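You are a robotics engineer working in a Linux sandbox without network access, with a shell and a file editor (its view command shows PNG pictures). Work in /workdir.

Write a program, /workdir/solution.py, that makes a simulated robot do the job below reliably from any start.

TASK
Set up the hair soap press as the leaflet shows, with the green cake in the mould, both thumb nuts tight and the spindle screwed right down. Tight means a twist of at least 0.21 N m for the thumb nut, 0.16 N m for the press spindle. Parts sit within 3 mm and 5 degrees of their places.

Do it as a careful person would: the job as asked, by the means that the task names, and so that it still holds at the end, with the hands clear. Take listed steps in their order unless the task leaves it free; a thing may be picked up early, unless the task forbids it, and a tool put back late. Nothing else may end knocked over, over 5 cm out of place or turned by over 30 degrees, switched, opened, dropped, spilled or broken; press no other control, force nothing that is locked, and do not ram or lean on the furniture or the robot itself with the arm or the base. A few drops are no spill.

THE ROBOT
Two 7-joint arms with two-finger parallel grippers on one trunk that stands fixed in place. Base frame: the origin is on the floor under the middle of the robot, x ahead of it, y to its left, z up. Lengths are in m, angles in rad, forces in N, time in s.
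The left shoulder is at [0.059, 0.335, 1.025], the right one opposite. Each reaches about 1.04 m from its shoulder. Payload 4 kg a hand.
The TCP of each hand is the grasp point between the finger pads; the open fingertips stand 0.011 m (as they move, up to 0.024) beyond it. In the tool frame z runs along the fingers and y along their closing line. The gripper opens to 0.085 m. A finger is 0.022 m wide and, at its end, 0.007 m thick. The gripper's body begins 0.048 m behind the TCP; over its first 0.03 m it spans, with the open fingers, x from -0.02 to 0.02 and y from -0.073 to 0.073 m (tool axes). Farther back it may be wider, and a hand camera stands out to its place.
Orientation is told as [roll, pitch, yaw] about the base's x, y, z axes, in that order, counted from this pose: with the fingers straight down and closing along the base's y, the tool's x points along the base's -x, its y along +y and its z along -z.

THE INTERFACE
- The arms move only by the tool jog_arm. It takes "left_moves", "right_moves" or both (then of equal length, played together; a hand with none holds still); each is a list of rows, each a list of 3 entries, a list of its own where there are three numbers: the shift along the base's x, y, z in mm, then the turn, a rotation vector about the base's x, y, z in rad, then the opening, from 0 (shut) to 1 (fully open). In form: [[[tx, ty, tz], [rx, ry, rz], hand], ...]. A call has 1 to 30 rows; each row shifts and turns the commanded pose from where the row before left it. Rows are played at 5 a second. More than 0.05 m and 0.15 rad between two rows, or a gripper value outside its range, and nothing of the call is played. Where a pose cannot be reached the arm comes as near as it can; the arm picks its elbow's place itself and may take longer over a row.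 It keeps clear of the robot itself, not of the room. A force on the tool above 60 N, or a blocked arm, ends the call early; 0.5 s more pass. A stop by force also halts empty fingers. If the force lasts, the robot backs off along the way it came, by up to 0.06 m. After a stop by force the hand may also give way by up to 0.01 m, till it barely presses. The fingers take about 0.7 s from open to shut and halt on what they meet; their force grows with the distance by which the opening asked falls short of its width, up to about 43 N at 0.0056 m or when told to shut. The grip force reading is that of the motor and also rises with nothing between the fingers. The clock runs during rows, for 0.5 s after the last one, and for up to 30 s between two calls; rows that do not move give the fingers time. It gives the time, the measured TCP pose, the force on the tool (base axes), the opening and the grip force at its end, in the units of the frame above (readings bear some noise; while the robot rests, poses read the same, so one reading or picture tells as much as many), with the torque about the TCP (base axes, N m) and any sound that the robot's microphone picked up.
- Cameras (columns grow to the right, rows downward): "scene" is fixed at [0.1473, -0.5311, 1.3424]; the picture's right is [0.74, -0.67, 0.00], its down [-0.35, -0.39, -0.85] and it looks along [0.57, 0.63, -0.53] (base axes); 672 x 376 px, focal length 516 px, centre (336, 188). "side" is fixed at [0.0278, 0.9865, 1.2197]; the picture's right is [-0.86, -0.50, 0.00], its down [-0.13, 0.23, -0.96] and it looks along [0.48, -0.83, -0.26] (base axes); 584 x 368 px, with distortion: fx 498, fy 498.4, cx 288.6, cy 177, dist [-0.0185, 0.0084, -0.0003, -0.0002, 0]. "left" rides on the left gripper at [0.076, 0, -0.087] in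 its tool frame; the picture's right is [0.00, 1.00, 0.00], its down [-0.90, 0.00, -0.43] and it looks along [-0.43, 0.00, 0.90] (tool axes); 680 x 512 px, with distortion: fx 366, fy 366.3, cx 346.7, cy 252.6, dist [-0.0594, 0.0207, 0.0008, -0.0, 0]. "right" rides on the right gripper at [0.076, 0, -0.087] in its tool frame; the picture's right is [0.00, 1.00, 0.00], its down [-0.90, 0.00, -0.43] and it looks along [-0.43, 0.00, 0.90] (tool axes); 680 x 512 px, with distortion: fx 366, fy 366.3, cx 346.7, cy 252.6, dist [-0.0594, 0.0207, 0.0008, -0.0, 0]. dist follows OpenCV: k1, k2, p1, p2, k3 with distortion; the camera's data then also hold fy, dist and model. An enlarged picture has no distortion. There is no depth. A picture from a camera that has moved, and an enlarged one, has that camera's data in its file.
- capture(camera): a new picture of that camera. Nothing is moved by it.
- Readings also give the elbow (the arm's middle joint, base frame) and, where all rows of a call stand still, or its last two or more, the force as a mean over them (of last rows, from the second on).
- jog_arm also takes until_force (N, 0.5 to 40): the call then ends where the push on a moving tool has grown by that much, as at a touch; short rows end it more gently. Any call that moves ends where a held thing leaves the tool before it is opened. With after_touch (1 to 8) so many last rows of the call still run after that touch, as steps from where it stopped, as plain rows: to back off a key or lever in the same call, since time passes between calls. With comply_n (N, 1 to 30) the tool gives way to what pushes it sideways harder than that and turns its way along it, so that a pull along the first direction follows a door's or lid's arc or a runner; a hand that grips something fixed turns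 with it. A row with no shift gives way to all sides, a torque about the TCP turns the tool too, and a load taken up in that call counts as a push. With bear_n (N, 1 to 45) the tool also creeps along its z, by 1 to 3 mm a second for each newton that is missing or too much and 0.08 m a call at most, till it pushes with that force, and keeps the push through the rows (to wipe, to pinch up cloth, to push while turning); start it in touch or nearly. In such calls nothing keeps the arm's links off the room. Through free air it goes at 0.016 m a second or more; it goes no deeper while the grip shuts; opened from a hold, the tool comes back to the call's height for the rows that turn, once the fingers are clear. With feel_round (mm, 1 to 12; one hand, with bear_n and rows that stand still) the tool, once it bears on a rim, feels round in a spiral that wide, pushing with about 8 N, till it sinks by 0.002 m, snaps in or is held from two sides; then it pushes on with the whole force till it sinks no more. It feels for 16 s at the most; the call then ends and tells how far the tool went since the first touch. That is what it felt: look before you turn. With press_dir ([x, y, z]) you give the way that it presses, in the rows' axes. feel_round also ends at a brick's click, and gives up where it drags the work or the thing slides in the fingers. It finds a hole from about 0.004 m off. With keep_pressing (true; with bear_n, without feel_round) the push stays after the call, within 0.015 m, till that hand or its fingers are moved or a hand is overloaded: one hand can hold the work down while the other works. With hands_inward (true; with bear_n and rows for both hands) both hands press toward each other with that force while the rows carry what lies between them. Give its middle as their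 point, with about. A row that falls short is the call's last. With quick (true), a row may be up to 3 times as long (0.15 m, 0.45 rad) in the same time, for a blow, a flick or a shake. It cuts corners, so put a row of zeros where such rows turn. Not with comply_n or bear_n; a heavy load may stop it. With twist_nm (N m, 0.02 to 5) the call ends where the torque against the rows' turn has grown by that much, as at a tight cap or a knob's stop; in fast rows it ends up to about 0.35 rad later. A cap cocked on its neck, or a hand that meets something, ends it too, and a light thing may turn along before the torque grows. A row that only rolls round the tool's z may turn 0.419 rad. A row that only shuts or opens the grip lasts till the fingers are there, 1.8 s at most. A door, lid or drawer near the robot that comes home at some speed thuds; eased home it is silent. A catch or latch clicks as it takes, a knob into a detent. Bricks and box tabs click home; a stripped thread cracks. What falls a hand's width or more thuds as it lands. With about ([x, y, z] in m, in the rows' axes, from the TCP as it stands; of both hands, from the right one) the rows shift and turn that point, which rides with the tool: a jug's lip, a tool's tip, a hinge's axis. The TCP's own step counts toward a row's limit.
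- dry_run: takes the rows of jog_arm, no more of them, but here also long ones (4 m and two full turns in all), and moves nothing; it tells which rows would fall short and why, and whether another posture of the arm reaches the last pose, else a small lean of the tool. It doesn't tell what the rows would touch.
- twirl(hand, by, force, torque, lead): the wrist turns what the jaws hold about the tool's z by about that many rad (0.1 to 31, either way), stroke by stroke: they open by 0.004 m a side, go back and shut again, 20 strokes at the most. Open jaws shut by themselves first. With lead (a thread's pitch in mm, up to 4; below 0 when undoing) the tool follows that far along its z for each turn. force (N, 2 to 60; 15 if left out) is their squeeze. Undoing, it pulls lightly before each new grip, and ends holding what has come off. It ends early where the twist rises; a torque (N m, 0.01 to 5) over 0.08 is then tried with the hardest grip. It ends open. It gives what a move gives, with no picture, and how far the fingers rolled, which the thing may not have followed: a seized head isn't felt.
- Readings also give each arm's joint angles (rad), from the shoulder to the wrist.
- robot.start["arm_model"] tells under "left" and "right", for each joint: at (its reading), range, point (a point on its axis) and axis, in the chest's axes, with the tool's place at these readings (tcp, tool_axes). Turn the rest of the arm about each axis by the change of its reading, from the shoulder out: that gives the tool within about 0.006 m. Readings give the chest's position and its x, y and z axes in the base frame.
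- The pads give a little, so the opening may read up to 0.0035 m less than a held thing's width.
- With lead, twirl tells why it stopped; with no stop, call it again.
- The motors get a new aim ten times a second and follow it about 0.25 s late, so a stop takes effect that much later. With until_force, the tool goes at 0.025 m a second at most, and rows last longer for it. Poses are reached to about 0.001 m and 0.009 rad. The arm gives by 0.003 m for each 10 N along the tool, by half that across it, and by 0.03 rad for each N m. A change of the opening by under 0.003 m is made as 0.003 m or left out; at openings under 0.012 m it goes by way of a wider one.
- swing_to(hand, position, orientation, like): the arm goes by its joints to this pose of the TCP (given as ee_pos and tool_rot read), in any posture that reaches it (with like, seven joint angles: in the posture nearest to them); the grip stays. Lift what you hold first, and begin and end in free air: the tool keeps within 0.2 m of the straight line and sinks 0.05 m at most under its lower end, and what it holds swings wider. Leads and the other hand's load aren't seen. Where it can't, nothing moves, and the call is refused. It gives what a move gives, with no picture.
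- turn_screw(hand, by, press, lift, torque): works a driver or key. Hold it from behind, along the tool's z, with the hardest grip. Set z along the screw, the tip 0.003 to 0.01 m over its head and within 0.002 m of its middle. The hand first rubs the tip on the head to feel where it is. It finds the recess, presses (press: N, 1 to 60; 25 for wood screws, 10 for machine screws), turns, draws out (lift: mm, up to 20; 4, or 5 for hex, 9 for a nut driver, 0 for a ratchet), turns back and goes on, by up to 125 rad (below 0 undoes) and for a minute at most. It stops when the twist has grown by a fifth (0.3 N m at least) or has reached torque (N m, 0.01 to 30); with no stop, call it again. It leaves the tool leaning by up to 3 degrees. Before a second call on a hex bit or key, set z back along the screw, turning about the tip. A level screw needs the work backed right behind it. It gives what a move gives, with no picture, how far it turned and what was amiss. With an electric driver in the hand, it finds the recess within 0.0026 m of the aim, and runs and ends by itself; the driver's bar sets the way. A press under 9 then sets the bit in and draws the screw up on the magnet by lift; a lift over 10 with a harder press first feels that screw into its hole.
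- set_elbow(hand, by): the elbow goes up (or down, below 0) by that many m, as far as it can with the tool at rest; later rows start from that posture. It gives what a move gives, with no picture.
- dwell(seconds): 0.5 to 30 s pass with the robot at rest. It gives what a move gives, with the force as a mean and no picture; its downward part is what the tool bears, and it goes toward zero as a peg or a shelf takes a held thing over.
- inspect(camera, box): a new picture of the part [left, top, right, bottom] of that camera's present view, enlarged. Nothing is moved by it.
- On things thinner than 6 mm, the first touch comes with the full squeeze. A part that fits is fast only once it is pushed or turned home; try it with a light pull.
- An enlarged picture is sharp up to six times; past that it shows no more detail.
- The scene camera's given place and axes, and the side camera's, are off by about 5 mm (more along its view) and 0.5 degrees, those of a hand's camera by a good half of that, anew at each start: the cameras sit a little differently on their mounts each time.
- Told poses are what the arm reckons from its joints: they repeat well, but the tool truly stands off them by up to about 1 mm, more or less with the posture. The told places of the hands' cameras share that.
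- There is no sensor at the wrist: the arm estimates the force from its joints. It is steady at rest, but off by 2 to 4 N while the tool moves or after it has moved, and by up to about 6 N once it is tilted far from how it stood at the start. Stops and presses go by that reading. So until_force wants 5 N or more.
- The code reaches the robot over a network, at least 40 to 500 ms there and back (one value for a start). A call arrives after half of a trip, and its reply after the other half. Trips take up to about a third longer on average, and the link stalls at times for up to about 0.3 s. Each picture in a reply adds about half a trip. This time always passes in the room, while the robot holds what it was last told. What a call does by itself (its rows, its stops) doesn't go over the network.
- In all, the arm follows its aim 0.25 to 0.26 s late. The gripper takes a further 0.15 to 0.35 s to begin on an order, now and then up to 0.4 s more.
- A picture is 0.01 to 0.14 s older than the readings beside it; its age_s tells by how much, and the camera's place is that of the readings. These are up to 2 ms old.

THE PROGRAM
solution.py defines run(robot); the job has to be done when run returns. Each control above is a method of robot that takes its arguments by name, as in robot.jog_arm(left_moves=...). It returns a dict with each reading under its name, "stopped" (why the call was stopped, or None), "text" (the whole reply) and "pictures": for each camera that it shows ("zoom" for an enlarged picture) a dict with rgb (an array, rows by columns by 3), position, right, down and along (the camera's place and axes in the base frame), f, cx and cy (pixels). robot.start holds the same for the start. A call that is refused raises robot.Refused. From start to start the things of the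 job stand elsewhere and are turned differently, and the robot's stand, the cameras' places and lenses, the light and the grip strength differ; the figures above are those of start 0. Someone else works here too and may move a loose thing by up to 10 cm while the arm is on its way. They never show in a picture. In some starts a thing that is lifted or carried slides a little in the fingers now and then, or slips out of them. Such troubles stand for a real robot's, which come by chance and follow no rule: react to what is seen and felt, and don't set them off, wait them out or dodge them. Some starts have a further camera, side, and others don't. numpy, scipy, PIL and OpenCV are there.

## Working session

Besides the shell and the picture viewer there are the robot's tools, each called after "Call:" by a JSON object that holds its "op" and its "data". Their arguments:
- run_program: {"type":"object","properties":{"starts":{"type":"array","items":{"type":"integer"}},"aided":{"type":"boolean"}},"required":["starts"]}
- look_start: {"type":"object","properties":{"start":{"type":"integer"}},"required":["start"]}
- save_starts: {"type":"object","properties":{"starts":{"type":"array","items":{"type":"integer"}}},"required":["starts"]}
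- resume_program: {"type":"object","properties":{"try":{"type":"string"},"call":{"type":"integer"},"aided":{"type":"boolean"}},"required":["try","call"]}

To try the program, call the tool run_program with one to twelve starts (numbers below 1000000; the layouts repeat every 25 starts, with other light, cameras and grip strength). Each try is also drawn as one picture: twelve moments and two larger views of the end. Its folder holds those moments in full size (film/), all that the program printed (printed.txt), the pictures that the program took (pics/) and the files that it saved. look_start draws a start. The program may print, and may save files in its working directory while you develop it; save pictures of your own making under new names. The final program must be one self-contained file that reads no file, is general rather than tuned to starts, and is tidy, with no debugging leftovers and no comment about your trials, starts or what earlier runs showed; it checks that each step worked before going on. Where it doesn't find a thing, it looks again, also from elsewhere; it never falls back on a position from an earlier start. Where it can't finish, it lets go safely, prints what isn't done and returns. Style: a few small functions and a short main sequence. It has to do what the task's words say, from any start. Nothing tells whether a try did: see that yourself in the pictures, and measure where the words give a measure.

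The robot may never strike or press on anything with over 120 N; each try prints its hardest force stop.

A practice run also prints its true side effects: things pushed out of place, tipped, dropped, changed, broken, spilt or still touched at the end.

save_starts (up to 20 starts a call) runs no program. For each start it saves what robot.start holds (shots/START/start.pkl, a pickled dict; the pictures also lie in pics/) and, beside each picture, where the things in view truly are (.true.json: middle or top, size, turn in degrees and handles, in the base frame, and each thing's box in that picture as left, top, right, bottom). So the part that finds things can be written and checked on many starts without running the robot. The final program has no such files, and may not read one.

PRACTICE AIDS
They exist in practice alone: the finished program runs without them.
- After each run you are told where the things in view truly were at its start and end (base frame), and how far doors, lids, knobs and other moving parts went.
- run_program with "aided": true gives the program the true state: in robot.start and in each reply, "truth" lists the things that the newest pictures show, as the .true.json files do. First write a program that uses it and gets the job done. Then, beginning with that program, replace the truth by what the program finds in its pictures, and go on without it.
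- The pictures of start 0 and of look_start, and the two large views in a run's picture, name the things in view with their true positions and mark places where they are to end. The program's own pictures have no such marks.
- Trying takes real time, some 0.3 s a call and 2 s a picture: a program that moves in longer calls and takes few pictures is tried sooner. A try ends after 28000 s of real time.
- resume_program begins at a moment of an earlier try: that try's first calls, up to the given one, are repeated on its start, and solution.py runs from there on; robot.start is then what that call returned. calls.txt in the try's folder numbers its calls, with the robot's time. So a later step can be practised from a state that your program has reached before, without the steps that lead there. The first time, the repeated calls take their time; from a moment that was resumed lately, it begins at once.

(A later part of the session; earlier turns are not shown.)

Call:
{"op": "run_program", "data": {"starts": [8,0,3], "aided": true}}

```text
start 8: the program ran to its end; ended at 739 s after 300 calls; force stops 0; side effects: none; picture: runs/026_start8/film.png
truly, at the start (base frame, m): press base middle [0.718, -0.065, 0.808], turned -175.0 degrees; flower die middle [0.648, 0.08, 0.763], turned -42.0 degrees; mould ring middle [0.79, 0.064, 0.776], turned -105.0 degrees; soap cake middle [0.616, 0.192, 0.761], turned -102.0 degrees; press piston middle [0.76, 0.162, 0.77], turned -31.0 degrees; press bridge middle [0.565, -0.089, 0.761], turned -88.0 degrees; thumb nut middle [0.556, -0.228, 0.761], turned -154.0 degrees; thumb nut middle [0.581, -0.317, 0.761], turned 82.0 degrees; press spindle middle [0.727, -0.257, 0.788], turned -92.0 degrees
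truly, at the end (base frame, m): press base middle [0.718, -0.065, 0.808], turned -175.0 degrees; flower die middle [0.719, -0.065, 0.772], turned -57.0 degrees; mould ring middle [0.72, -0.065, 0.793], turned -110.0 degrees; soap cake middle [0.721, -0.064, 0.792], turned -112.0 degrees; press piston middle [0.72, -0.064, 0.819], turned -55.0 degrees; press bridge middle [0.595, -0.031, 0.761], turned -88.0 degrees; thumb nut middle [0.556, -0.228, 0.761], turned -154.0 degrees; thumb nut middle [0.581, -0.317, 0.761], turned 82.0 degrees; press spindle middle [0.727, -0.257, 0.788], turned -92.0 degrees; green mailer left front ear middle [0.572, -0.58, 0.746], turned to -0.0 degrees (shut 90.0, open 0.0); green mailer left inner wall middle [0.658, -0.501, 0.746], turned to 0.0 degrees (shut 90.0, open 0.0); green mailer left wall top middle [0.658, -0.535, 0.746], turned to 0.0 degrees (shut 90.0, open 0.0); shampoo bar middle [0.638, -0.39, 0.755], turned -94.0 degrees; green mailer left outer wall middle [0.658, -0.57, 0.746], turned to -0.0 degrees (shut 90.0, open 0.0); green mailer front wall middle [0.571, -0.7, 0.746], turned to 0.0 degrees (shut 90.0, open 0.0); green mailer middle [0.658, -0.7, 0.746], turned -90.0 degrees
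truly, parts that move: green mailer left inner wall turns from 90 (shut) to 0 (open) degrees: 0 at the start, 0 to 0 on the way, 0 at the end; green mailer left front ear turns from 90 (shut) to 0 (open) degrees: -0 at the start, -0 to -0 on the way, -0 at the end; green mailer left wall top turns from 90 (shut) to 0 (open) degrees: 0 at the start, 0 to 0 on the way, 0 at the end; green mailer left outer wall turns from 90 (shut) to 0 (open) degrees: -0 at the start, -0 to -0 on the way, -0 at the end; green mailer front wall turns from 90 (shut) to 0 (open) degrees: 0 at the start, 0 to 0 on the way, 0 at the end; green mailer left back ear turns from 90 (shut) to 0 (open) degrees: 0 at the start, 0 to 0 on the way, 0 at the end
ey press spindle 0.66 [ 727 -258  787] tilt 0.0 err [ 0.3 -1.4 -1. ] tilt 0
survey shampoo bar 0.77 [ 639 -392  753] tilt 0.0 err [ 1.2 -2.  -2.3] tilt 0
survey hair oil carton 0.71 [ 759 -387  755] tilt 0.0 err [ 0.8 -1.6 -1.2] tilt 0
measure press bridge 0.93 [595 -31 760] tilt 0.0 err [ 0.1 -0.3 -0.8] tilt 0
Trouble: no grip reaches both the press bridge and its place.
base press base 0.35 [718 -66 808] tilt 0.0 err [ 0.4 -0.8 -0.1] tilt 0 rel [-0.2 -0.5  1.3] yaw -0.50
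ON PRESS press bridge 0.12 [719 -65 843] tilt 17.3 err [124.  -34.4  82.2] tilt 0 rel [ 2.6  0.3 82.3] yaw 1.07
Trouble: the press bridge is not on the press.
base press base 0.48 [718 -65 807] tilt 0.0 err [ 0.4 -0.1 -0.6] tilt 0 rel [-0.   0.7 -0.5] yaw 0.76
survey press bridge 0.79 [596 -31 759] tilt 0.0 err [ 0.5 -0.3 -1.9] tilt 0
survey thumb nut 0.77 [ 557 -231  760] tilt 14.8 err [ 0.7 -3.1 -1.4] tilt 0
survey thumb nut 0.77 [ 582 -318  760] tilt 11.8 err [ 1.4 -0.6 -0.8] tilt 0
survey parts stand 0.52 [ 724 -258  768] tilt 0.0 err [-3.  -0.5  1.6] tilt 0
survey press spindle 0.65 [ 724 -257  789] tilt 0.0 err [-2.8 -0.5  1.2] tilt 0
survey shampoo bar 0.76 [ 639 -391  753] tilt 0.0 err [ 0.7 -0.8 -1.8] tilt 0
survey hair oil carton 0.71 [ 757 -384  758] tilt 0.0 err [-0.9  0.6  2.1] tilt 0
measure press bridge 0.93 [595 -31 760] tilt 0.0 err [ 0.1 -0.3 -0.6] tilt 0
Trouble: no grip reaches both the press bridge and its place.
base press base 0.36 [718 -65 808] tilt 0.0 err [ 0.3 -0.4  0.3] tilt 0 rel [-0.1 -0.3  0.8] yaw -0.25
ON PRESS press bridge 0.09 [718 -66 841] tilt 9.1 err [122.7 -35.2  80.4] tilt 0 rel [-1.6 -0.  80. ] yaw -0.19
Trouble: the press bridge is not on the press.
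base press base 0.49 [718 -65 807] tilt 0.0 err [ 0.1 -0.2 -0.8] tilt 0 rel [-0.2  0.2 -1.1] yaw 0.03
survey press bridge 0.87 [595 -32 760] tilt 0.0 err [ 0.2 -0.6 -0.5] tilt 0
survey thumb nut 0.79 [ 556 -231  758] tilt 11.1 err [-0.4 -2.6 -2.7] tilt 0
survey thumb nut 0.73 [ 581 -318  759] tilt 9.0 err [ 0.3 -0.8 -1.9] tilt 0
survey parts stand 0.46 [ 727 -258  766] tilt 0.0 err [ 0.1 -0.8 -0.5] tilt 0
survey press spindle 0.66 [ 728 -259  786] tilt 0.0 err [ 1.1 -1.7 -1.9] tilt 0
survey shampoo bar 0.76 [ 639 -392  752] tilt 0.0 err [ 1.3 -1.8 -2.8] tilt 0
survey hair oil carton 0.70 [ 759 -386  754] tilt 0.0 err [ 1.  -1.  -1.5] tilt 0
Stopped: the press bridge is not in its place. Not done: press bridge, thumb nut, thumb nut, press spindle.
=== checkpoint 5 calls 300 time 739.0 real 525 cpu 169

start 0: the program ran to its end; ended at 1014 s after 373 calls; force stops 0; side effects: none; picture: runs/026_start0/film.png
truly, at the start (base frame, m): press base middle [0.714, -0.005, 0.808], turned -88.0 degrees; flower die middle [0.552, 0.172, 0.763], turned 88.0 degrees; mould ring middle [0.719, 0.179, 0.776], turned -90.0 degrees; soap cake middle [0.52, 0.066, 0.765], turned -153.0 degrees; press piston middle [0.729, 0.267, 0.77], turned -54.0 degrees; press bridge middle [0.588, 0.024, 0.761], turned -90.0 degrees; thumb nut middle [0.585, -0.125, 0.761], turned -5.0 degrees; thumb nut middle [0.591, -0.186, 0.761], turned 134.0 degrees; press spindle middle [0.717, -0.242, 0.766], turned -162.0 degrees; shampoo bar middle [0.638, -0.29, 0.755], turned -94.0 degrees
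truly, at the end (base frame, m): press base middle [0.714, -0.005, 0.808], turned -88.0 degrees; flower die middle [0.714, -0.006, 0.772], turned 50.0 degrees; mould ring middle [0.715, -0.006, 0.793], turned -120.0 degrees; soap cake middle [0.715, -0.006, 0.792], turned -165.0 degrees; press piston middle [0.729, 0.267, 0.77], turned -54.0 degrees; press bridge middle [0.588, 0.024, 0.761], turned -90.0 degrees; thumb nut middle [0.585, -0.125, 0.761], turned -5.0 degrees; thumb nut middle [0.591, -0.186, 0.761], turned 134.0 degrees; press spindle middle [0.717, -0.242, 0.766], turned -162.0 degrees; green mailer left front ear middle [0.572, -0.48, 0.746], turned to -0.0 degrees (shut 90.0, open 0.0); green mailer front wall middle [0.57, -0.6, 0.746], turned to 0.0 degrees (shut 90.0, open 0.0); green mailer left outer wall middle [0.658, -0.47, 0.746], turned to -0.0 degrees (shut 90.0, open 0.0); green mailer left wall top middle [0.658, -0.435, 0.746], turned to 0.0 degrees (shut 90.0, open 0.0); green mailer middle [0.658, -0.6, 0.746], turned -90.0 degrees; green mailer left inner wall middle [0.658, -0.401, 0.746], turned to 0.0 degrees (shut 90.0, open 0.0); green mailer right front ear middle [0.572, -0.72, 0.746], turned to -0.0 degrees (shut 90.0, open 0.0)
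truly, parts that move: green mailer left inner wall turns from 90 (shut) to 0 (open) degrees: 0 at the start, 0 to 0 on the way, 0 at the end; green mailer left front ear turns from 90 (shut) to 0 (open) degrees: -0 at the start, -0 to -0 on the way, -0 at the end; green mailer left wall top turns from 90 (shut) to 0 (open) degrees: 0 at the start, 0 to 0 on the way, 0 at the end; green mailer left outer wall turns from 90 (shut) to 0 (open) degrees: -0 at the start, -0 to -0 on the way, -0 at the end; green mailer front wall turns from 90 (shut) to 0 (open) degrees: 0 at the start, 0 to 0 on the way, 0 at the end; green mailer right front ear turns from 90 (shut) to 0 (open) degrees: -0 at the start, -0 to -0 on the way, -0 at the end; green mailer left back ear turns from 90 (shut) to 0 (open) degrees: 0 at the start, 0 to 0 on the way, 0 at the end
hampoo bar 0.77 [ 639 -290  753] tilt 0.0 err [ 0.7  0.2 -1.6] tilt 0
survey hair oil carton 0.72 [ 760 -285  754] tilt 0.0 err [ 1.6  0.2 -1.7] tilt 0
measure soap cake 0.74 [520  66 763] tilt 0.0 err [-0.   0.5 -2. ] tilt 0
plan soap cake cost 0.24 right grip 1 lean 12 [ 7.43 -9.43 -2.89]
measure soap cake 0.68 [520  66 764] tilt 0.0 err [ 0.3  0.1 -1.2] tilt 0
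plan soap cake cost 0.24 right grip 1 lean 12 [ 7.43 -9.43 -2.85]
again soap cake 0.66 [520  66 764] tilt 0.0 err [ 0.3  0.3 -1.2] tilt 0 rel [0.1 0.2 0. ] yaw 0.51
width 0.0427 tool error [-0.57 -0.34  0.02] grip 42.4
base press base 0.29 [713  -5 809] tilt 1.7 err [-0.5 -0.1  0.8] tilt 0 rel [-0.4  0.9  1.7] yaw -0.11
put cost 0.00 [  6.29 -10.22   4.87]
load load 0.70 shift [ 0.09  0.07 -0.23] tilt [0.11 0.03 0.02] width 0.0427  TRUE [-0.47  0.77 -1.67] tilt 0 vs 0.1
near mould ring 0.62 [715  -5 794] tilt 3.0 err [0.4 0.5 0.9] tilt 0 rel [-0.3 -1.3  0. ] yaw 0.58
put cost 0.01 [  4.53 -11.08  -3.94]
PUT 6 False [ 0.39 -0.14 -1.48] [-2.8  4.6  2. ]
base press base 0.40 [714  -6 813] tilt 6.6 err [-0.4 -1.1  4.7] tilt 0 rel [-0.6  1.2  4.2] yaw 0.12
ON PRESS soap cake 0.78 [716  -6 788] tilt 0.0 err [ 0.6  0.4 -3.5] tilt 0 rel [ 0.4 -2.3 18.6] yaw 1.57
measure soap cake 0.69 [716  -6 789] tilt 0.0 err [ 0.6 -0.2 -2.5] tilt 0
Trouble: no grip reaches both the soap cake and its place.
base press base 0.08 [714  -6 808] tilt 11.5 err [-0.3 -0.9  0.4] tilt 0 rel [-0.7 -0.9 -3.6] yaw 2.52
Trouble: the press is not where it was.
base press base 0.25 [711  -6 814] tilt 11.5 err [-2.9 -1.4  6.3] tilt 0 rel [-0.5  3.6  2.2] yaw -0.04
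survey press bridge 0.87 [588  25 760] tilt 0.0 err [ 0.1  1.  -1.2] tilt 0
survey press piston 0.68 [730 267 768] tilt 0.0 err [ 1.2  0.5 -2.2] tilt 0
survey soap cake 0.29 [725 262 765] tilt 27.1 err [ 10.4 268.2 -26.9] tilt 0
survey thumb nut 0.77 [ 591 -186  761] tilt 0.0 err [-0.4  0.   0.1] tilt 0
survey thumb nut 0.76 [ 585 -124  759] tilt 0.0 err [ 0.3  0.9 -2. ] tilt 0
survey parts stand 0.80 [ 732 -156  765] tilt 0.0 err [ 0.4 -0.2 -1.4] tilt 0
survey press spindle 0.23 [734   9 762] tilt 67.3 err [ 17.3 250.6  -3.7] tilt 90
survey shampoo bar 0.78 [ 639 -290  752] tilt 0.0 err [ 1.  -0.3 -2.6] tilt 0
survey hair oil carton 0.68 [ 759 -285  754] tilt 0.0 err [ 1.  -0.3 -1.9] tilt 0
Stopped: the soap cake is not in its place. Not done: soap cake, press piston, press bridge, thumb nut, thumb nut, press spindle.
=== checkpoint 3 calls 373 time 1013.3 real 654 cpu 210

start 3: the program ran to its end; ended at 669 s after 261 calls; force stops 0; side effects: none; picture: runs/026_start3/film.png
truly, at the start (base frame, m): press base middle [0.706, 0.02, 0.808], turned -91.0 degrees; flower die middle [0.565, 0.211, 0.763], turned 158.0 degrees; mould ring middle [0.713, 0.175, 0.776], turned -91.0 degrees; soap cake middle [0.647, 0.216, 0.765], turned -2.0 degrees; press piston middle [0.751, 0.276, 0.769], turned -109.0 degrees; press bridge middle [0.548, 0.016, 0.761], turned -85.0 degrees; thumb nut middle [0.539, -0.137, 0.761], turned 124.0 degrees; thumb nut middle [0.657, -0.187, 0.761], turned 72.0 degrees; press spindle middle [0.747, -0.258, 0.759], turned -75.0 degrees; shampoo bar middle [0.638, -0.29, 0.755], turned -94.0 degrees; parts stand middle [0.724, -0.16, 0.766], turned -91.0 degrees; green mailer left inner wall middle [0.658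, -0.401, 0.746], turned to 0.0 degrees (shut 90.0, open 0.0); hair oil carton middle [0.758, -0.291, 0.756], turned -84.0 degrees; green mailer left wall top middle [0.658, -0.435, 0.746], turned to 0.0 degrees (shut 90.0, open 0.0); green mailer left front ear middle [0.572, -0.48, 0.746], turned to -0.0 degrees (shut 90.0, open 0.0); green mailer left outer wall middle [0.658, -0.47, 0.746], turned to -0.0 degrees (shut 90.0, open 0.0)
truly, at the end (base frame, m): press base middle [0.706, 0.02, 0.808], turned -91.0 degrees; flower die middle [0.707, 0.02, 0.772], turned 131.0 degrees; mould ring middle [0.707, 0.02, 0.793], turned -121.0 degrees; soap cake middle [0.707, 0.019, 0.792], turned -21.0 degrees; press piston middle [0.707, 0.02, 0.819], turned -126.0 degrees; press bridge middle [0.707, 0.02, 0.846], turned -91.0 degrees; thumb nut middle [0.539, -0.137, 0.761], turned 124.0 degrees; thumb nut middle [0.657, -0.187, 0.761], turned 72.0 degrees; press spindle middle [0.747, -0.258, 0.759], turned -75.0 degrees; green mailer left front ear middle [0.572, -0.48, 0.746], turned to -0.0 degrees (shut 90.0, open 0.0); green mailer front wall middle [0.57, -0.6, 0.746], turned to 0.0 degrees (shut 90.0, open 0.0); green mailer left outer wall middle [0.658, -0.47, 0.746], turned to -0.0 degrees (shut 90.0, open 0.0); green mailer left wall top middle [0.658, -0.435, 0.746], turned to 0.0 degrees (shut 90.0, open 0.0); green mailer left inner wall middle [0.658, -0.401, 0.746], turned to 0.0 degrees (shut 90.0, open 0.0); green mailer middle [0.658, -0.6, 0.746], turned -90.0 degrees; green mailer right front ear middle [0.572, -0.72, 0.746], turned to -0.0 degrees (shut 90.0, open 0.0)
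truly, parts that move: green mailer left inner wall turns from 90 (shut) to 0 (open) degrees: 0 at the start, 0 to 0 on the way, 0 at the end; green mailer left wall top turns from 90 (shut) to 0 (open) degrees: 0 at the start, 0 to 0 on the way, 0 at the end; green mailer left front ear turns from 90 (shut) to 0 (open) degrees: -0 at the start, -0 to -0 on the way, -0 at the end; green mailer left outer wall turns from 90 (shut) to 0 (open) degrees: -0 at the start, -0 to -0 on the way, -0 at the end; green mailer front wall turns from 90 (shut) to 0 (open) degrees: 0 at the start, 0 to 0 on the way, 0 at the end; green mailer left back ear turns from 90 (shut) to 0 (open) degrees: 0 at the start, 0 to 0 on the way, 0 at the end; green mailer right front ear turns from 90 (shut) to 0 (open) degrees: -0 at the start, -0 to -0 on the way, -0 at the end
re it was.
base press base 0.23 [708  19 808] tilt 0.1 err [ 2.  -0.6 -0.2] tilt 0 rel [-0.2 -0.2  0.9] yaw -0.24
survey press bridge 0.26 [668  15 763] tilt 0.0 err [-38.8  -4.7 -82.9] tilt 0
survey thumb nut 0.76 [ 658 -188  761] tilt 0.0 err [ 1.3 -1.5  0.4] tilt 0
survey thumb nut 0.75 [ 539 -136  760] tilt 11.3 err [ 0.5  0.5 -0.6] tilt 0
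survey parts stand 0.79 [ 726 -161  764] tilt 0.0 err [ 1.5 -1.1 -1.7] tilt 0
survey press spindle 0.45 [ 747 -258  762] tilt 65.9 err [-0.4 -0.4  2.9] tilt 66
survey shampoo bar 0.75 [ 639 -290  755] tilt 0.0 err [1.2 0.1 0.3] tilt 0
survey hair oil carton 0.67 [ 758 -292  758] tilt 0.0 err [ 0.2 -0.5  1.6] tilt 0
Trouble: the press bridge was not found.
base press base 0.17 [707  20 809] tilt 0.2 err [ 0.6 -0.5  0.8] tilt 0 rel [0.1 1.4 1. ] yaw 0.34
Trouble: the press is not where it was.
base press base 0.23 [707  20 808] tilt 0.2 err [ 1.3 -0.1  0.5] tilt 0 rel [0.5 0.7 0.7] yaw 0.14
survey press bridge 0.24 [703 -12 770] tilt 0.0 err [ -4.3 -32.1 -76.4] tilt 0
survey thumb nut 0.80 [ 540 -137  761] tilt 0.0 err [ 0.9  0.2 -0.1] tilt 0
survey thumb nut 0.75 [ 657 -187  760] tilt 0.0 err [ 0.5 -0.3 -0.7] tilt 0
survey parts stand 0.85 [ 725 -160  766] tilt 0.0 err [ 0.9 -0.3 -0.2] tilt 0
survey press spindle 0.49 [ 748 -259  758] tilt 65.7 err [ 1.3 -0.7 -0.5] tilt 66
survey shampoo bar 0.79 [ 639 -290  753] tilt 0.0 err [ 1.2 -0.  -2. ] tilt 0
survey hair oil carton 0.75 [ 759 -292  755] tilt 0.0 err [ 1.4 -0.6 -1.4] tilt 0
Trouble: the press bridge was not found.
base press base 0.17 [707  19 808] tilt 0.3 err [ 1.2 -0.7 -0.2] tilt 0 rel [-0.7  0.1 -0.7] yaw -0.08
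Trouble: the press is not where it was.
base press base 0.24 [707  20 809] tilt 0.3 err [ 0.7 -0.1  0.5] tilt 0 rel [-0.1  0.6  0. ] yaw -0.16
survey press bridge 0.22 [ 661 -186  752] tilt 0.0 err [ -45.7 -206.2  -93.8] tilt 0
survey thumb nut 0.76 [ 659 -188  758] tilt 0.0 err [ 1.8 -0.7 -2.8] tilt 0
survey thumb nut 0.76 [ 540 -136  761] tilt 0.0 err [ 0.6  0.5 -0.2] tilt 0
survey parts stand 0.80 [ 726 -160  765] tilt 0.0 err [ 1.6 -0.3 -0.7] tilt 0
survey press spindle 0.48 [ 750 -259  757] tilt 65.0 err [ 2.6 -1.3 -2.4] tilt 66
survey shampoo bar 0.79 [ 640 -291  752] tilt 0.0 err [ 2.1 -0.6 -3.4] tilt 0
survey hair oil carton 0.71 [ 761 -292  754] tilt 0.0 err [ 2.6 -1.4 -2.4] tilt 0
Stopped: the press bridge is not in its place. Not done: press bridge, thumb nut, thumb nut, press spindle.
=== checkpoint 5 calls 261 time 668.7 real 482 cpu 159
```

```bash
cd /workdir; for s in 8 0 3; do echo "#### $s"; grep -v "^survey\|^plan\|^put cost\|neighbour" runs/026_start$s/printed.txt | cut -c1-170 | head -62; done
```

```text
#### 8
calibrated left 0.7015582656860352
calibrated right 0.6930152130126954
=== checkpoint 1 calls 20 time 37.9 real 89 cpu 34
measure flower die 0.66 [648  80 763] tilt 0.0 err [-0.   0.   0.3] tilt 0
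measure flower die 0.61 [648  79 764] tilt 0.0 err [ 0.3 -0.5  0.6] tilt 0
again flower die 0.64 [648  80 764] tilt 0.0 err [ 0.  -0.1  0.6] tilt 0 rel [-0.3  0.4 -0. ] yaw -0.11
width 0.0485 tool error [0.43 0.29 0.32] grip 38.3
base press base 0.41 [719 -66 807] tilt 0.0 err [ 0.7 -0.5 -1.1] tilt 0 rel [ 0.8 -0.3 -0.2] yaw 0.02
load load 0.50 shift [ 0.12 -0.02  0.92] tilt [ 0.16 -0.09  0.03] width 0.0485  TRUE [0.45 0.06 1.03] tilt 0 vs 0.2
near press base 0.75 [719 -65 807] tilt 0.0 err [ 0.6 -0.  -1.1] tilt 0 rel [-0.1  0.5 -0. ] yaw -0.39
PUT 6 True [0.45 0.52 0.99] [-0.7 -0.4  0.5]
base press base 0.46 [718 -65 808] tilt 0.0 err [ 0.1 -0.2 -0.4] tilt 0 rel [-0.5 -0.2  0.8] yaw 0.29
ON PRESS flower die 0.70 [719 -65 771] tilt 0.0 err [ 0.1 -0.9 -1. ] tilt 0 rel [1.1 0.3 8.3] yaw 0.60
=== checkpoint 2 calls 54 time 137.7 real 131 cpu 39
measure mould ring 0.75 [791  64 778] tilt 0.0 err [ 1.1 -0.2  1.8] tilt 0
again mould ring 0.42 [791  65 778] tilt 0.0 err [0.8 0.6 1.8] tilt 0 rel [-0.2  0.8 -0. ] yaw 0.00
width 0.058 tool error [0.72 0.02 0.52] grip 38.5
base press base 0.34 [718 -65 808] tilt 0.0 err [ 0.   0.2 -0.1] tilt 0 rel [-0.   0.4  0.3] yaw -0.13
load load 0.79 shift [-1.86  0.04  3.23] tilt [ 0.   -3.04  0.  ] width 0.058  TRUE [-0.19  0.51  1.89] tilt 0 vs 0.2
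load load 0.81 shift [ 0.07  0.05 -0.03] tilt [-0.23  0.17 -0.12] width 0.058  TRUE [ 1.52  0.26 -1.33] tilt 3 vs 0.3
near flower die 0.77 [719 -65 772] tilt 0.0 err [ 0.3 -0.5  0. ] tilt 0 rel [ 0.2 -0.1  0. ] yaw 0.00
PUT 6 False [-0.6   0.13 -1.08] [-3.6  1.9  0.5]
base press base 0.41 [718 -65 807] tilt 0.0 err [ 0.  -0.2 -0.5] tilt 0 rel [-0.2 -0.3 -0.5] yaw 0.15
ON PRESS mould ring 0.87 [720 -65 792] tilt 0.0 err [-0.3 -0.  -0.6] tilt 0 rel [ 1.7  0.1 16.8] yaw -0.14
=== checkpoint 3 calls 84 time 196.4 real 165 cpu 42
measure soap cake 0.68 [616 191 759] tilt 15.5 err [-0.1 -0.7 -1.8] tilt 16
again soap cake 0.74 [616 191 759] tilt 15.5 err [ 0.2 -0.9 -1.8] tilt 16 rel [-0.1 -0.3 -0. ] yaw 1.02
width 0.0431 tool error [-0.06 -0.13  0.42] grip 38.9
base press base 0.36 [717 -65 809] tilt 0.0 err [-0.7  0.4  1.3] tilt 0 rel [-0.6  0.7  1.9] yaw -0.41
load load 0.81 shift [ 0.68  0.15 -0.73] tilt [ 0.1  -0.06  0.04] width 0.0431  TRUE [ 0.57  0.74 -1.78] tilt 2 vs 0.1
near mould ring 0.71 [720 -65 794] tilt 0.0 err [-0.5  0.5  1.5] tilt 0 rel [ 0.5 -0.2 -0. ] yaw 0.00
PUT 6 False [ 0.59 -0.63 -1.74] [-2.4  1.   1.7]
base press base 0.37 [718 -65 808] tilt 0.0 err [ 0.1 -0.  -0.3] tilt 0 rel [ 0.2 -0.4 -1.6] yaw 0.36
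ON PRESS soap cake 0.75 [722 -65 787] tilt 0.0 err [ 1.  -1.1 -5. ] tilt 0 rel [ 3.9 -0.4 22.9] yaw 0.31
=== checkpoint 4 calls 110 time 247.1 real 193 cpu 44
measure press piston 0.76 [760 162 770] tilt 0.0 err [ 0.3  0.3 -0.3] tilt 0
again press piston 0.69 [760 162 770] tilt 0.0 err [ 0.5  0.1 -0.3] tilt 0 rel [-0.2 -0.2 -0. ] yaw -0.00
width 0.022 tool error [-0.17 -0.09  0.75] grip 38.7
base press base 0.25 [718 -65 807] tilt 0.0 err [ 0.2 -0.  -0.7] tilt 0 rel [ 0.2 -0.  -0.4] yaw 0.15
load load 0.57 shift [-0.16  0.13  0.59] tilt [-0.1  -0.01 -0.04] width 0.022  TRUE [ 0.58 -0.18 -0.24] tilt 0 vs 0.1
near mould ring 0.92 [719 -65 792] tilt 0.0 err [-0.6 -0.1 -0.6] tilt 0 rel [-0.5 -0.2 -0. ] yaw 0.00
PUT 6 False [0.41 0.31 0.17] [-1.7  0.9  2.3]
base press base 0.37 [718 -65 808] tilt 0.0 err [ 0.1  0.1 -0.5] tilt 0 rel [0.4 0.3 0.3] yaw -0.26
ON PRESS press piston 0.76 [720 -65 818] tilt 0.0 err [ 0.1 -0.6 -1.1] tilt 0 rel [ 2.   0.1 48.8] yaw -1.16
=== checkpoint 5 calls 136 time 297.2 real 220 cpu 47
measure press bridge 0.93 [565 -90 760] tilt 0.0 err [ 0.3 -0.9 -0.7] tilt 0
again press bridge 0.89 [565 -90 760] tilt 0.0 err [-0.2 -0.8 -0.7] tilt 0 rel [ 0.1  0.5 -0. ] yaw 0.01
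width 0.0319 tool error [-0.39 -0.06 -0.14] grip 39.1
base press base 0.16 [723 -66 815] tilt 0.0 err [ 4.8 -1.4  7.1] tilt 0 rel [ 4.6 -1.8  7.6] yaw -0.05
Trouble: the press is not where it was.
base press base 0.36 [718 -65 808] tilt 0.0 err [ 0.4 -0.3 -0.1] tilt 0 rel [ 0.2 -0.3  0.3] yaw -0.08
ON PRESS press bridge 0.13 [711 -66 874] tilt 14.8 err [145.8  24.2 113. ] tilt 0 rel [ -8.7   1.4 113.2] yaw 1.58
Trouble: the press bridge is not on the press.
base press base 0.50 [718 -65 806] tilt 0.0 err [ 0.2 -0.2 -1.8] tilt 0 rel [-0.1  0.1 -1.6] yaw 0.24
measure press bridge 0.92 [565 -90 759] tilt 0.0 err [-0.3 -0.3 -2.2] tilt 0
again press bridge 0.15 [564 -87 759] tilt 0.0 err [-30.6 -56.1  -2.2] tilt 0 rel [ 3.3  0.2 -0. ] yaw 0.24
Trouble: the press bridge has been moved.
base press base 0.31 [718 -65 808] tilt 0.0 err [ 0.1 -0.5 -0.1] tilt 0 rel [-0.1 -0.3  1.7] yaw 0.26
ON PRESS press bridge 0.10 [721 -66 883] tilt 25.4 err [125.9 -34.8 122. ] tilt 0 rel [  5.8  -0.7 122.6] yaw 1.75
Trouble: the press bridge is not on the press.
base press base 0.48 [718 -65 807] tilt 0.0 err [ 0.3 -0.1 -1. ] tilt 0 rel [ 0.2  0.4 -0.9] yaw -0.19
measure press bridge 0.93 [595 -31 760] tilt 0.0 err [ 0.1 -0.4 -1.5] tilt 0
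#### 0
calibrated left 0.6854502868652345
calibrated right 0.6095736646652221
=== checkpoint 1 calls 20 time 42.0 real 82 cpu 35
measure flower die 0.71 [552 172 764] tilt 0.0 err [-0.3 -0.   0.8] tilt 0
measure flower die 0.69 [552 172 762] tilt 0.0 err [-0.2 -0.2 -0.5] tilt 0
again flower die 0.03 [552 168 762] tilt 0.0 err [-33.2 -43.2  -0.5] tilt 0 rel [ 4.1 -0.   0. ] yaw 0.00
Trouble: the flower die has been moved.
base press base 0.71 [714  -6 808] tilt 0.0 err [-0.3 -0.7  0.4] tilt 0 rel [-0.5  0.3  0.9] yaw -0.09
ON PRESS flower die 0.19 [712  -6 776] tilt 10.0 err [ 127.4 -217.4   12.9] tilt 0 rel [ 0.5  0.4 12.5] yaw -5.36
Trouble: the flower die is not on the press.
base press base 0.57 [714  -5 808] tilt 0.0 err [-0.2  0.2  0.5] tilt 0 rel [ 0.9 -0.1  0.1] yaw 0.30
measure flower die 0.68 [585 212 762] tilt 0.0 err [ 0.2  0.5 -0.7] tilt 0
again flower die 0.63 [585 212 762] tilt 0.0 err [ 0.4  0.8 -0.7] tilt 0 rel [0.2 0.2 0. ] yaw -0.65
width 0.0486 tool error [-0.17  0.84  0.35] grip 42.6
base press base 0.43 [714  -5 809] tilt 0.0 err [-0.3 -0.1  0.5] tilt 0 rel [-0.3  0.2  0.1] yaw -0.13
load load 0.55 shift [ 0.    0.03 -0.38] tilt [-0.11 -0.09 -0.02] width 0.0486  TRUE [-0.03 -0.1  -0.74] tilt 0 vs 0.1
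near press base 0.85 [714  -5 809] tilt 0.0 err [-0.3 -0.2  0.5] tilt 0 rel [-0.1 -0.   0. ] yaw 0.47
PUT 6 False [ 0.08 -0.37 -1.19] [-1.8 -1.7  5.3]
base press base 0.39 [714  -6 808] tilt 0.0 err [-0.3 -0.6 -0.4] tilt 0 rel [-0.4  0.  -1. ] yaw -0.61
ON PRESS flower die 0.68 [714  -6 772] tilt 0.0 err [-0.2  0.3  0.1] tilt 0 rel [-0.  -0.1  9.4] yaw 1.28
=== checkpoint 2 calls 85 time 240.2 real 190 cpu 65
measure mould ring 0.79 [719 178 775] tilt 0.0 err [-0.  -0.6 -0.9] tilt 0
again mould ring 0.65 [719 179 775] tilt 0.0 err [-0.2 -0.  -0.9] tilt 0 rel [-0.2  0.6  0. ] yaw 0.15
width 0.0581 tool error [-0.11 -0.03  0.05] grip 42.2
base press base 0.26 [713  -4 807] tilt 0.0 err [-0.9  0.5 -1.4] tilt 0 rel [ 1.2  0.6 -1. ] yaw -0.42
load load 0.75 shift [-0.05  0.04 -0.19] tilt [-0.11 -0.09 -0.02] width 0.0581  TRUE [ 0.76 -0.23 -0.76] tilt 0 vs 0.1
near flower die 0.69 [714  -6 771] tilt 0.0 err [-0.1  0.4 -1.3] tilt 0 rel [-1.1 -0.8  0. ] yaw -0.02
PUT 6 False [ 0.67 -0.21  0.46] [-1.5 -0.3  6.4]
base press base 0.34 [714  -5 807] tilt 0.0 err [-0.  -0.4 -1.4] tilt 0 rel [ 0.1 -0.1 -0. ] yaw 0.66
ON PRESS mould ring 0.85 [715  -5 793] tilt 0.0 err [-0.3  0.5 -0.2] tilt 0 rel [-0.1 -0.7 18.1] yaw -0.35
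=== checkpoint 3 calls 111 time 299.5 real 222 cpu 68
measure soap cake 0.74 [520  66 763] tilt 0.0 err [ 0.2  0.1 -2.2] tilt 0
measure soap cake 0.74 [520  66 763] tilt 0.0 err [ 0.3 -0.  -1.7] tilt 0
again soap cake 0.63 [520  66 763] tilt 0.0 err [ 0.2 -0.1 -1.7] tilt 0 rel [-0.1 -0.1  0. ] yaw 1.37
width 0.043 tool error [-0.07  0.23 -0.16] grip 42.6
base press base 0.28 [714  -6 809] tilt 0.0 err [-0.1 -0.5  1. ] tilt 0 rel [-0.1  0.1  2.4] yaw -0.14
load load 0.68 shift [ 0.2  -0.04 -0.87] tilt [-0.27  0.08 -0.06] width 0.043  TRUE [-0.38  0.01 -1.88] tilt 0 vs 0.3
near mould ring 0.89 [715  -6 794] tilt 0.0 err [-0.4  0.2  1.1] tilt 0 rel [-0.2  0.  -0. ] yaw 0.00
Trouble: the place of the soap cake is out of reach.
base press base 0.40 [714  -5 808] tilt 0.0 err [-0.2 -0.1 -0.2] tilt 0 rel [ 0.7  0.1 -1.1] yaw 0.05
ON PRESS soap cake 0.29 [714  -4 786] tilt 10.0 err [195.  -70.   20.8] tilt 0 rel [ 2.8 -0.3 21.7] yaw 0.01
Trouble: the soap cake is not on the press.
base press base 0.47 [714  -5 807] tilt 0.0 err [ 0.   0.5 -1.2] tilt 0 rel [ 0.5 -0.3 -1. ] yaw 0.11
measure soap cake 0.70 [519  67 761] tilt 0.0 err [ 0.1  0.5 -3.6] tilt 0
measure soap cake 0.71 [519  66 764] tilt 0.0 err [ 0.5 -0.2 -1.4] tilt 0
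again soap cake 0.65 [520  66 764] tilt 0.0 err [ 0.6 -0.1 -1.4] tilt 0 rel [0.1 0.  0. ] yaw 0.48
width 0.043 tool error [-0.07  0.39 -0.35] grip 42.9
base press base 0.26 [714  -5 809] tilt 0.0 err [-0.4 -0.4  0.6] tilt 0 rel [-0.9  0.4  1.8] yaw -0.17
load load 0.71 shift [ 0.15  0.05 -0.19] tilt [-0.27 -0.09 -0.06] width 0.043  TRUE [ 0.53  0.39 -1.38] tilt 0 vs 0.3
near mould ring 0.87 [714  -6 794] tilt 0.0 err [-0.9  0.1  0.8] tilt 0 rel [-0.5  0.3 -0. ] yaw 0.00
Trouble: the place of the soap cake is out of reach.
base press base 0.38 [714  -6 809] tilt 0.0 err [-0.  -0.7  0.8] tilt 0 rel [ 0.1 -0.6  0.2] yaw -0.00
ON PRESS soap cake 0.29 [713  -7 781] tilt 11.4 err [193.2 -72.7  15.6] tilt 0 rel [-2.5  2.1 15.6] yaw -7.02
Trouble: the soap cake is not on the press.
base press base 0.47 [714  -5 807] tilt 0.0 err [-0.1  0.4 -0.5] tilt 0 rel [ 1.1  0.  -1.3] yaw 0.07
measure soap cake 0.72 [520  66 763] tilt 0.0 err [-0.1  0.1 -2.2] tilt 0
measure soap cake 0.71 [520  66 762] tilt 0.0 err [ 0.1  0.1 -3. ] tilt 0
again soap cake 0.57 [520  66 762] tilt 0.0 err [-0.2  0.1 -3. ] tilt 0 rel [-0.1  0.3  0. ] yaw 0.63
width 0.043 tool error [-0.11 -0.06  0.44] grip 42.3
base press base 0.28 [714  -5 809] tilt 0.0 err [-0.2 -0.2  1.2] tilt 0 rel [-0.6  0.1  1.7] yaw -0.05
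load load 0.73 shift [ 0.53  0.   -2.18] tilt [ 0.11 -0.2   0.02] width 0.043  TRUE [ 0.68  0.09 -2.97] tilt 0 vs 0.2
near mould ring 0.77 [714  -6 794] tilt 0.0 err [-0.6  0.1  1.3] tilt 0 rel [-0.6  0.1 -0. ] yaw -0.01
#### 3
calibrated left 0.6982327270507813
calibrated right 0.700757064819336
=== checkpoint 1 calls 20 time 38.7 real 85 cpu 34
measure flower die 0.71 [565 211 762] tilt 0.0 err [-0.  -0.4 -0.6] tilt 0
again flower die 0.67 [565 211 762] tilt 0.0 err [-0.1 -0.5 -0.6] tilt 0 rel [ 0.  -0.1  0. ] yaw 0.23
width 0.0485 tool error [ 0.18  0.23 -0.25] grip 25.4
base press base 0.57 [707  19 808] tilt 0.0 err [ 0.9 -0.6  0.2] tilt 0 rel [-0.1  0.5  0. ] yaw -0.15
load load 0.56 shift [ 0.26  0.02 -0.2 ] tilt [0.11 0.2  0.02] width 0.0485  TRUE [-0.32 -0.47 -0.7 ] tilt 0 vs 0.2
near press base 0.86 [706  20 808] tilt 0.0 err [-0.1 -0.4  0.2] tilt 0 rel [0.1 1.  0. ] yaw 0.49
PUT 6 False [ 0.87 -0.4  -0.33] [-1.5  0.6  3.2]
base press base 0.45 [707  20 808] tilt 0.0 err [ 0.8 -0.2  0.3] tilt 0 rel [ 0.2 -0.9  0.1] yaw -0.29
ON PRESS flower die 0.73 [707  20 772] tilt 0.0 err [-0.1 -0.5  0.1] tilt 0 rel [-0.3 -0.1  8.8] yaw 0.32
=== checkpoint 2 calls 48 time 126.4 real 121 cpu 37
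measure mould ring 0.71 [714 175 775] tilt 0.0 err [ 0.6  0.4 -0.7] tilt 0
again mould ring 0.64 [714 174 775] tilt 0.0 err [ 0.6 -0.5 -0.7] tilt 0 rel [-0.  -0.9  0. ] yaw -0.07
width 0.058 tool error [0.32 0.46 0.33] grip 25.4
base press base 0.43 [707  20 808] tilt 0.0 err [ 0.8 -0.4  0.4] tilt 0 rel [-0.2 -0.1  0.1] yaw -0.09
load load 0.81 shift [-0.16  0.03 -0.32] tilt [0.   0.03 0.  ] width 0.058  TRUE [ 0.17  0.22 -0.87] tilt 0 vs 0.0
near flower die 0.74 [707  20 772] tilt 0.0 err [-0.5 -0.3  0.5] tilt 0 rel [ 0.4  0.5 -0. ] yaw -0.00
PUT 6 False [ 0.75 -0.07 -0.91] [ 1.3 -0.1  0.5]
base press base 0.38 [706  20 808] tilt 0.0 err [ 0.3 -0.1 -0. ] tilt 0 rel [-0.1  0.1 -0.4] yaw 0.13
ON PRESS mould ring 0.88 [707  20 792] tilt 0.0 err [ 0.3  0.2 -0.6] tilt 0 rel [ 0.3 -1.  16.3] yaw 0.31
=== checkpoint 3 calls 74 time 179.9 real 151 cpu 40
measure soap cake 0.75 [647 215 764] tilt 0.0 err [ 0.2 -0.6 -0.6] tilt 0
again soap cake 0.66 [648 216 764] tilt 0.0 err [ 0.6 -0.4 -0.6] tilt 0 rel [ 0.5  0.2 -0. ] yaw -0.24
width 0.0428 tool error [ 0.12  0.59 -0.31] grip 25.5
base press base 0.28 [706  20 808] tilt 0.0 err [ 0.5 -0.3  0.3] tilt 0 rel [-0.2 -0.2  0.3] yaw -0.07
load load 0.75 shift [-0.53  0.03  0.53] tilt [-0.   0.2 -0. ] width 0.0428  TRUE [-0.75 -0.61 -0.07] tilt 0 vs 0.2
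near mould ring 0.88 [707  20 793] tilt 0.0 err [ 0.2 -0.5  0.4] tilt 0 rel [-0.4  0.3 -0. ] yaw 0.00
PUT 6 False [ 0.   -0.66 -1.42] [-0.5  0.6  1.5]
base press base 0.40 [706  19 808] tilt 0.0 err [ 0.3 -0.6  0. ] tilt 0 rel [ 0.1 -0.1 -0.2] yaw -0.04
ON PRESS soap cake 0.74 [707  18 789] tilt 4.3 err [ 0.6 -0.8 -3.1] tilt 0 rel [-2.  -0.4 24.5] yaw 0.22
=== checkpoint 4 calls 100 time 233.5 real 182 cpu 44
measure press piston 0.67 [751 276 769] tilt 22.2 err [-0.2 -0.5 -0.4] tilt 23
again press piston 0.70 [751 276 769] tilt 22.2 err [ 0.2 -0.5 -0.4] tilt 23 rel [-0.3 -0.6  0. ] yaw 3.47
width 0.0217 tool error [ 0.19  0.33 -0.43] grip 25.9
base press base 0.29 [706  20 808] tilt 0.0 err [ 0.5 -0.4 -0.2] tilt 0 rel [ 0.2 -0.1 -0.2] yaw 0.03
load load 0.46 shift [0.14 0.01 0.34] tilt [-0.04  0.22 -0.01] width 0.0217  TRUE [ 0.12 -0.09  0.06] tilt 1 vs 0.2
near mould ring 0.92 [707  20 793] tilt 0.0 err [ 0.3 -0.2 -0. ] tilt 0 rel [-0.   0.1  0. ] yaw -0.00
PUT 6 False [-0.09 -0.13  0.12] [-0.9  0.5  4.1]
base press base 0.38 [707  20 809] tilt 0.0 err [ 0.6 -0.3  0.5] tilt 0 rel [ 0.2 -0.3  0.7] yaw 0.11
ON PRESS press piston 0.81 [708  20 819] tilt 0.0 err [ 0.8 -0.4 -0.5] tilt 0 rel [-0.1 -1.2 48.4] yaw 0.87
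=== checkpoint 5 calls 126 time 287.9 real 212 cpu 47
measure press bridge 0.92 [548  16 760] tilt 0.0 err [ 0.4 -0.5 -1. ] tilt 0
again press bridge 0.90 [548  15 760] tilt 0.0 err [ 0.3 -0.6 -1. ] tilt 0 rel [-0.1  0.1  0. ] yaw 0.06
width 0.0319 tool error [-0.53  0.12  0.55] grip 26.1
base press base 0.27 [706  19 808] tilt 0.0 err [ 0.5 -0.5 -0.1] tilt 0 rel [-0.2  0.2 -0.6] yaw -0.12
load load 0.83 shift [ 0.07  0.06 -0.28] tilt [-0.19 -0.18 -0.09] width 0.0319  TRUE [-0.22  0.22 -1.51] tilt 0 vs 0.3
near press base 0.68 [707  20 808] tilt 0.0 err [ 0.6 -0.3 -0.1] tilt 0 rel [ 0.3 -0.1  0. ] yaw -0.40
PUT 6 False [ 0.24 -0.01 -0.51] [-1.5  2.2  3. ]
base press base 0.17 [706  20 808] tilt 0.0 err [0.1 0.  0.5] tilt 0 rel [0.3 0.5 0.6] yaw 0.49
Trouble: the press is not where it was.
base press base 0.21 [708  20 808] tilt 0.0 err [ 1.8 -0.2  0.1] tilt 0 rel [ 0.1 -1.2  0.2] yaw 0.65
Trouble: the press bridge was not found.
base press base 0.16 [707  20 808] tilt 0.0 err [ 0.9 -0.5 -0. ] tilt 0 rel [-0.3  0.9 -0.1] yaw -0.32
Trouble: the press is not where it was.
base press base 0.27 [707  20 807] tilt 0.0 err [ 1.4  0.1 -1.4] tilt 0 rel [ 0.2  0.4 -1.6] yaw -0.22
Trouble: the press bridge was not found.
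base press base 0.18 [707  19 808] tilt 0.1 err [ 0.9 -0.6 -0.1] tilt 0 rel [-0.7  0.5  1.3] yaw -0.05
Trouble: the press is not where it was.
base press base 0.25 [708  20 807] tilt 0.1 err [ 1.8 -0.3 -1.1] tilt 0 rel [-0.4 -0.4  0.3] yaw 0.09
Trouble: the press bridge was not found.
```

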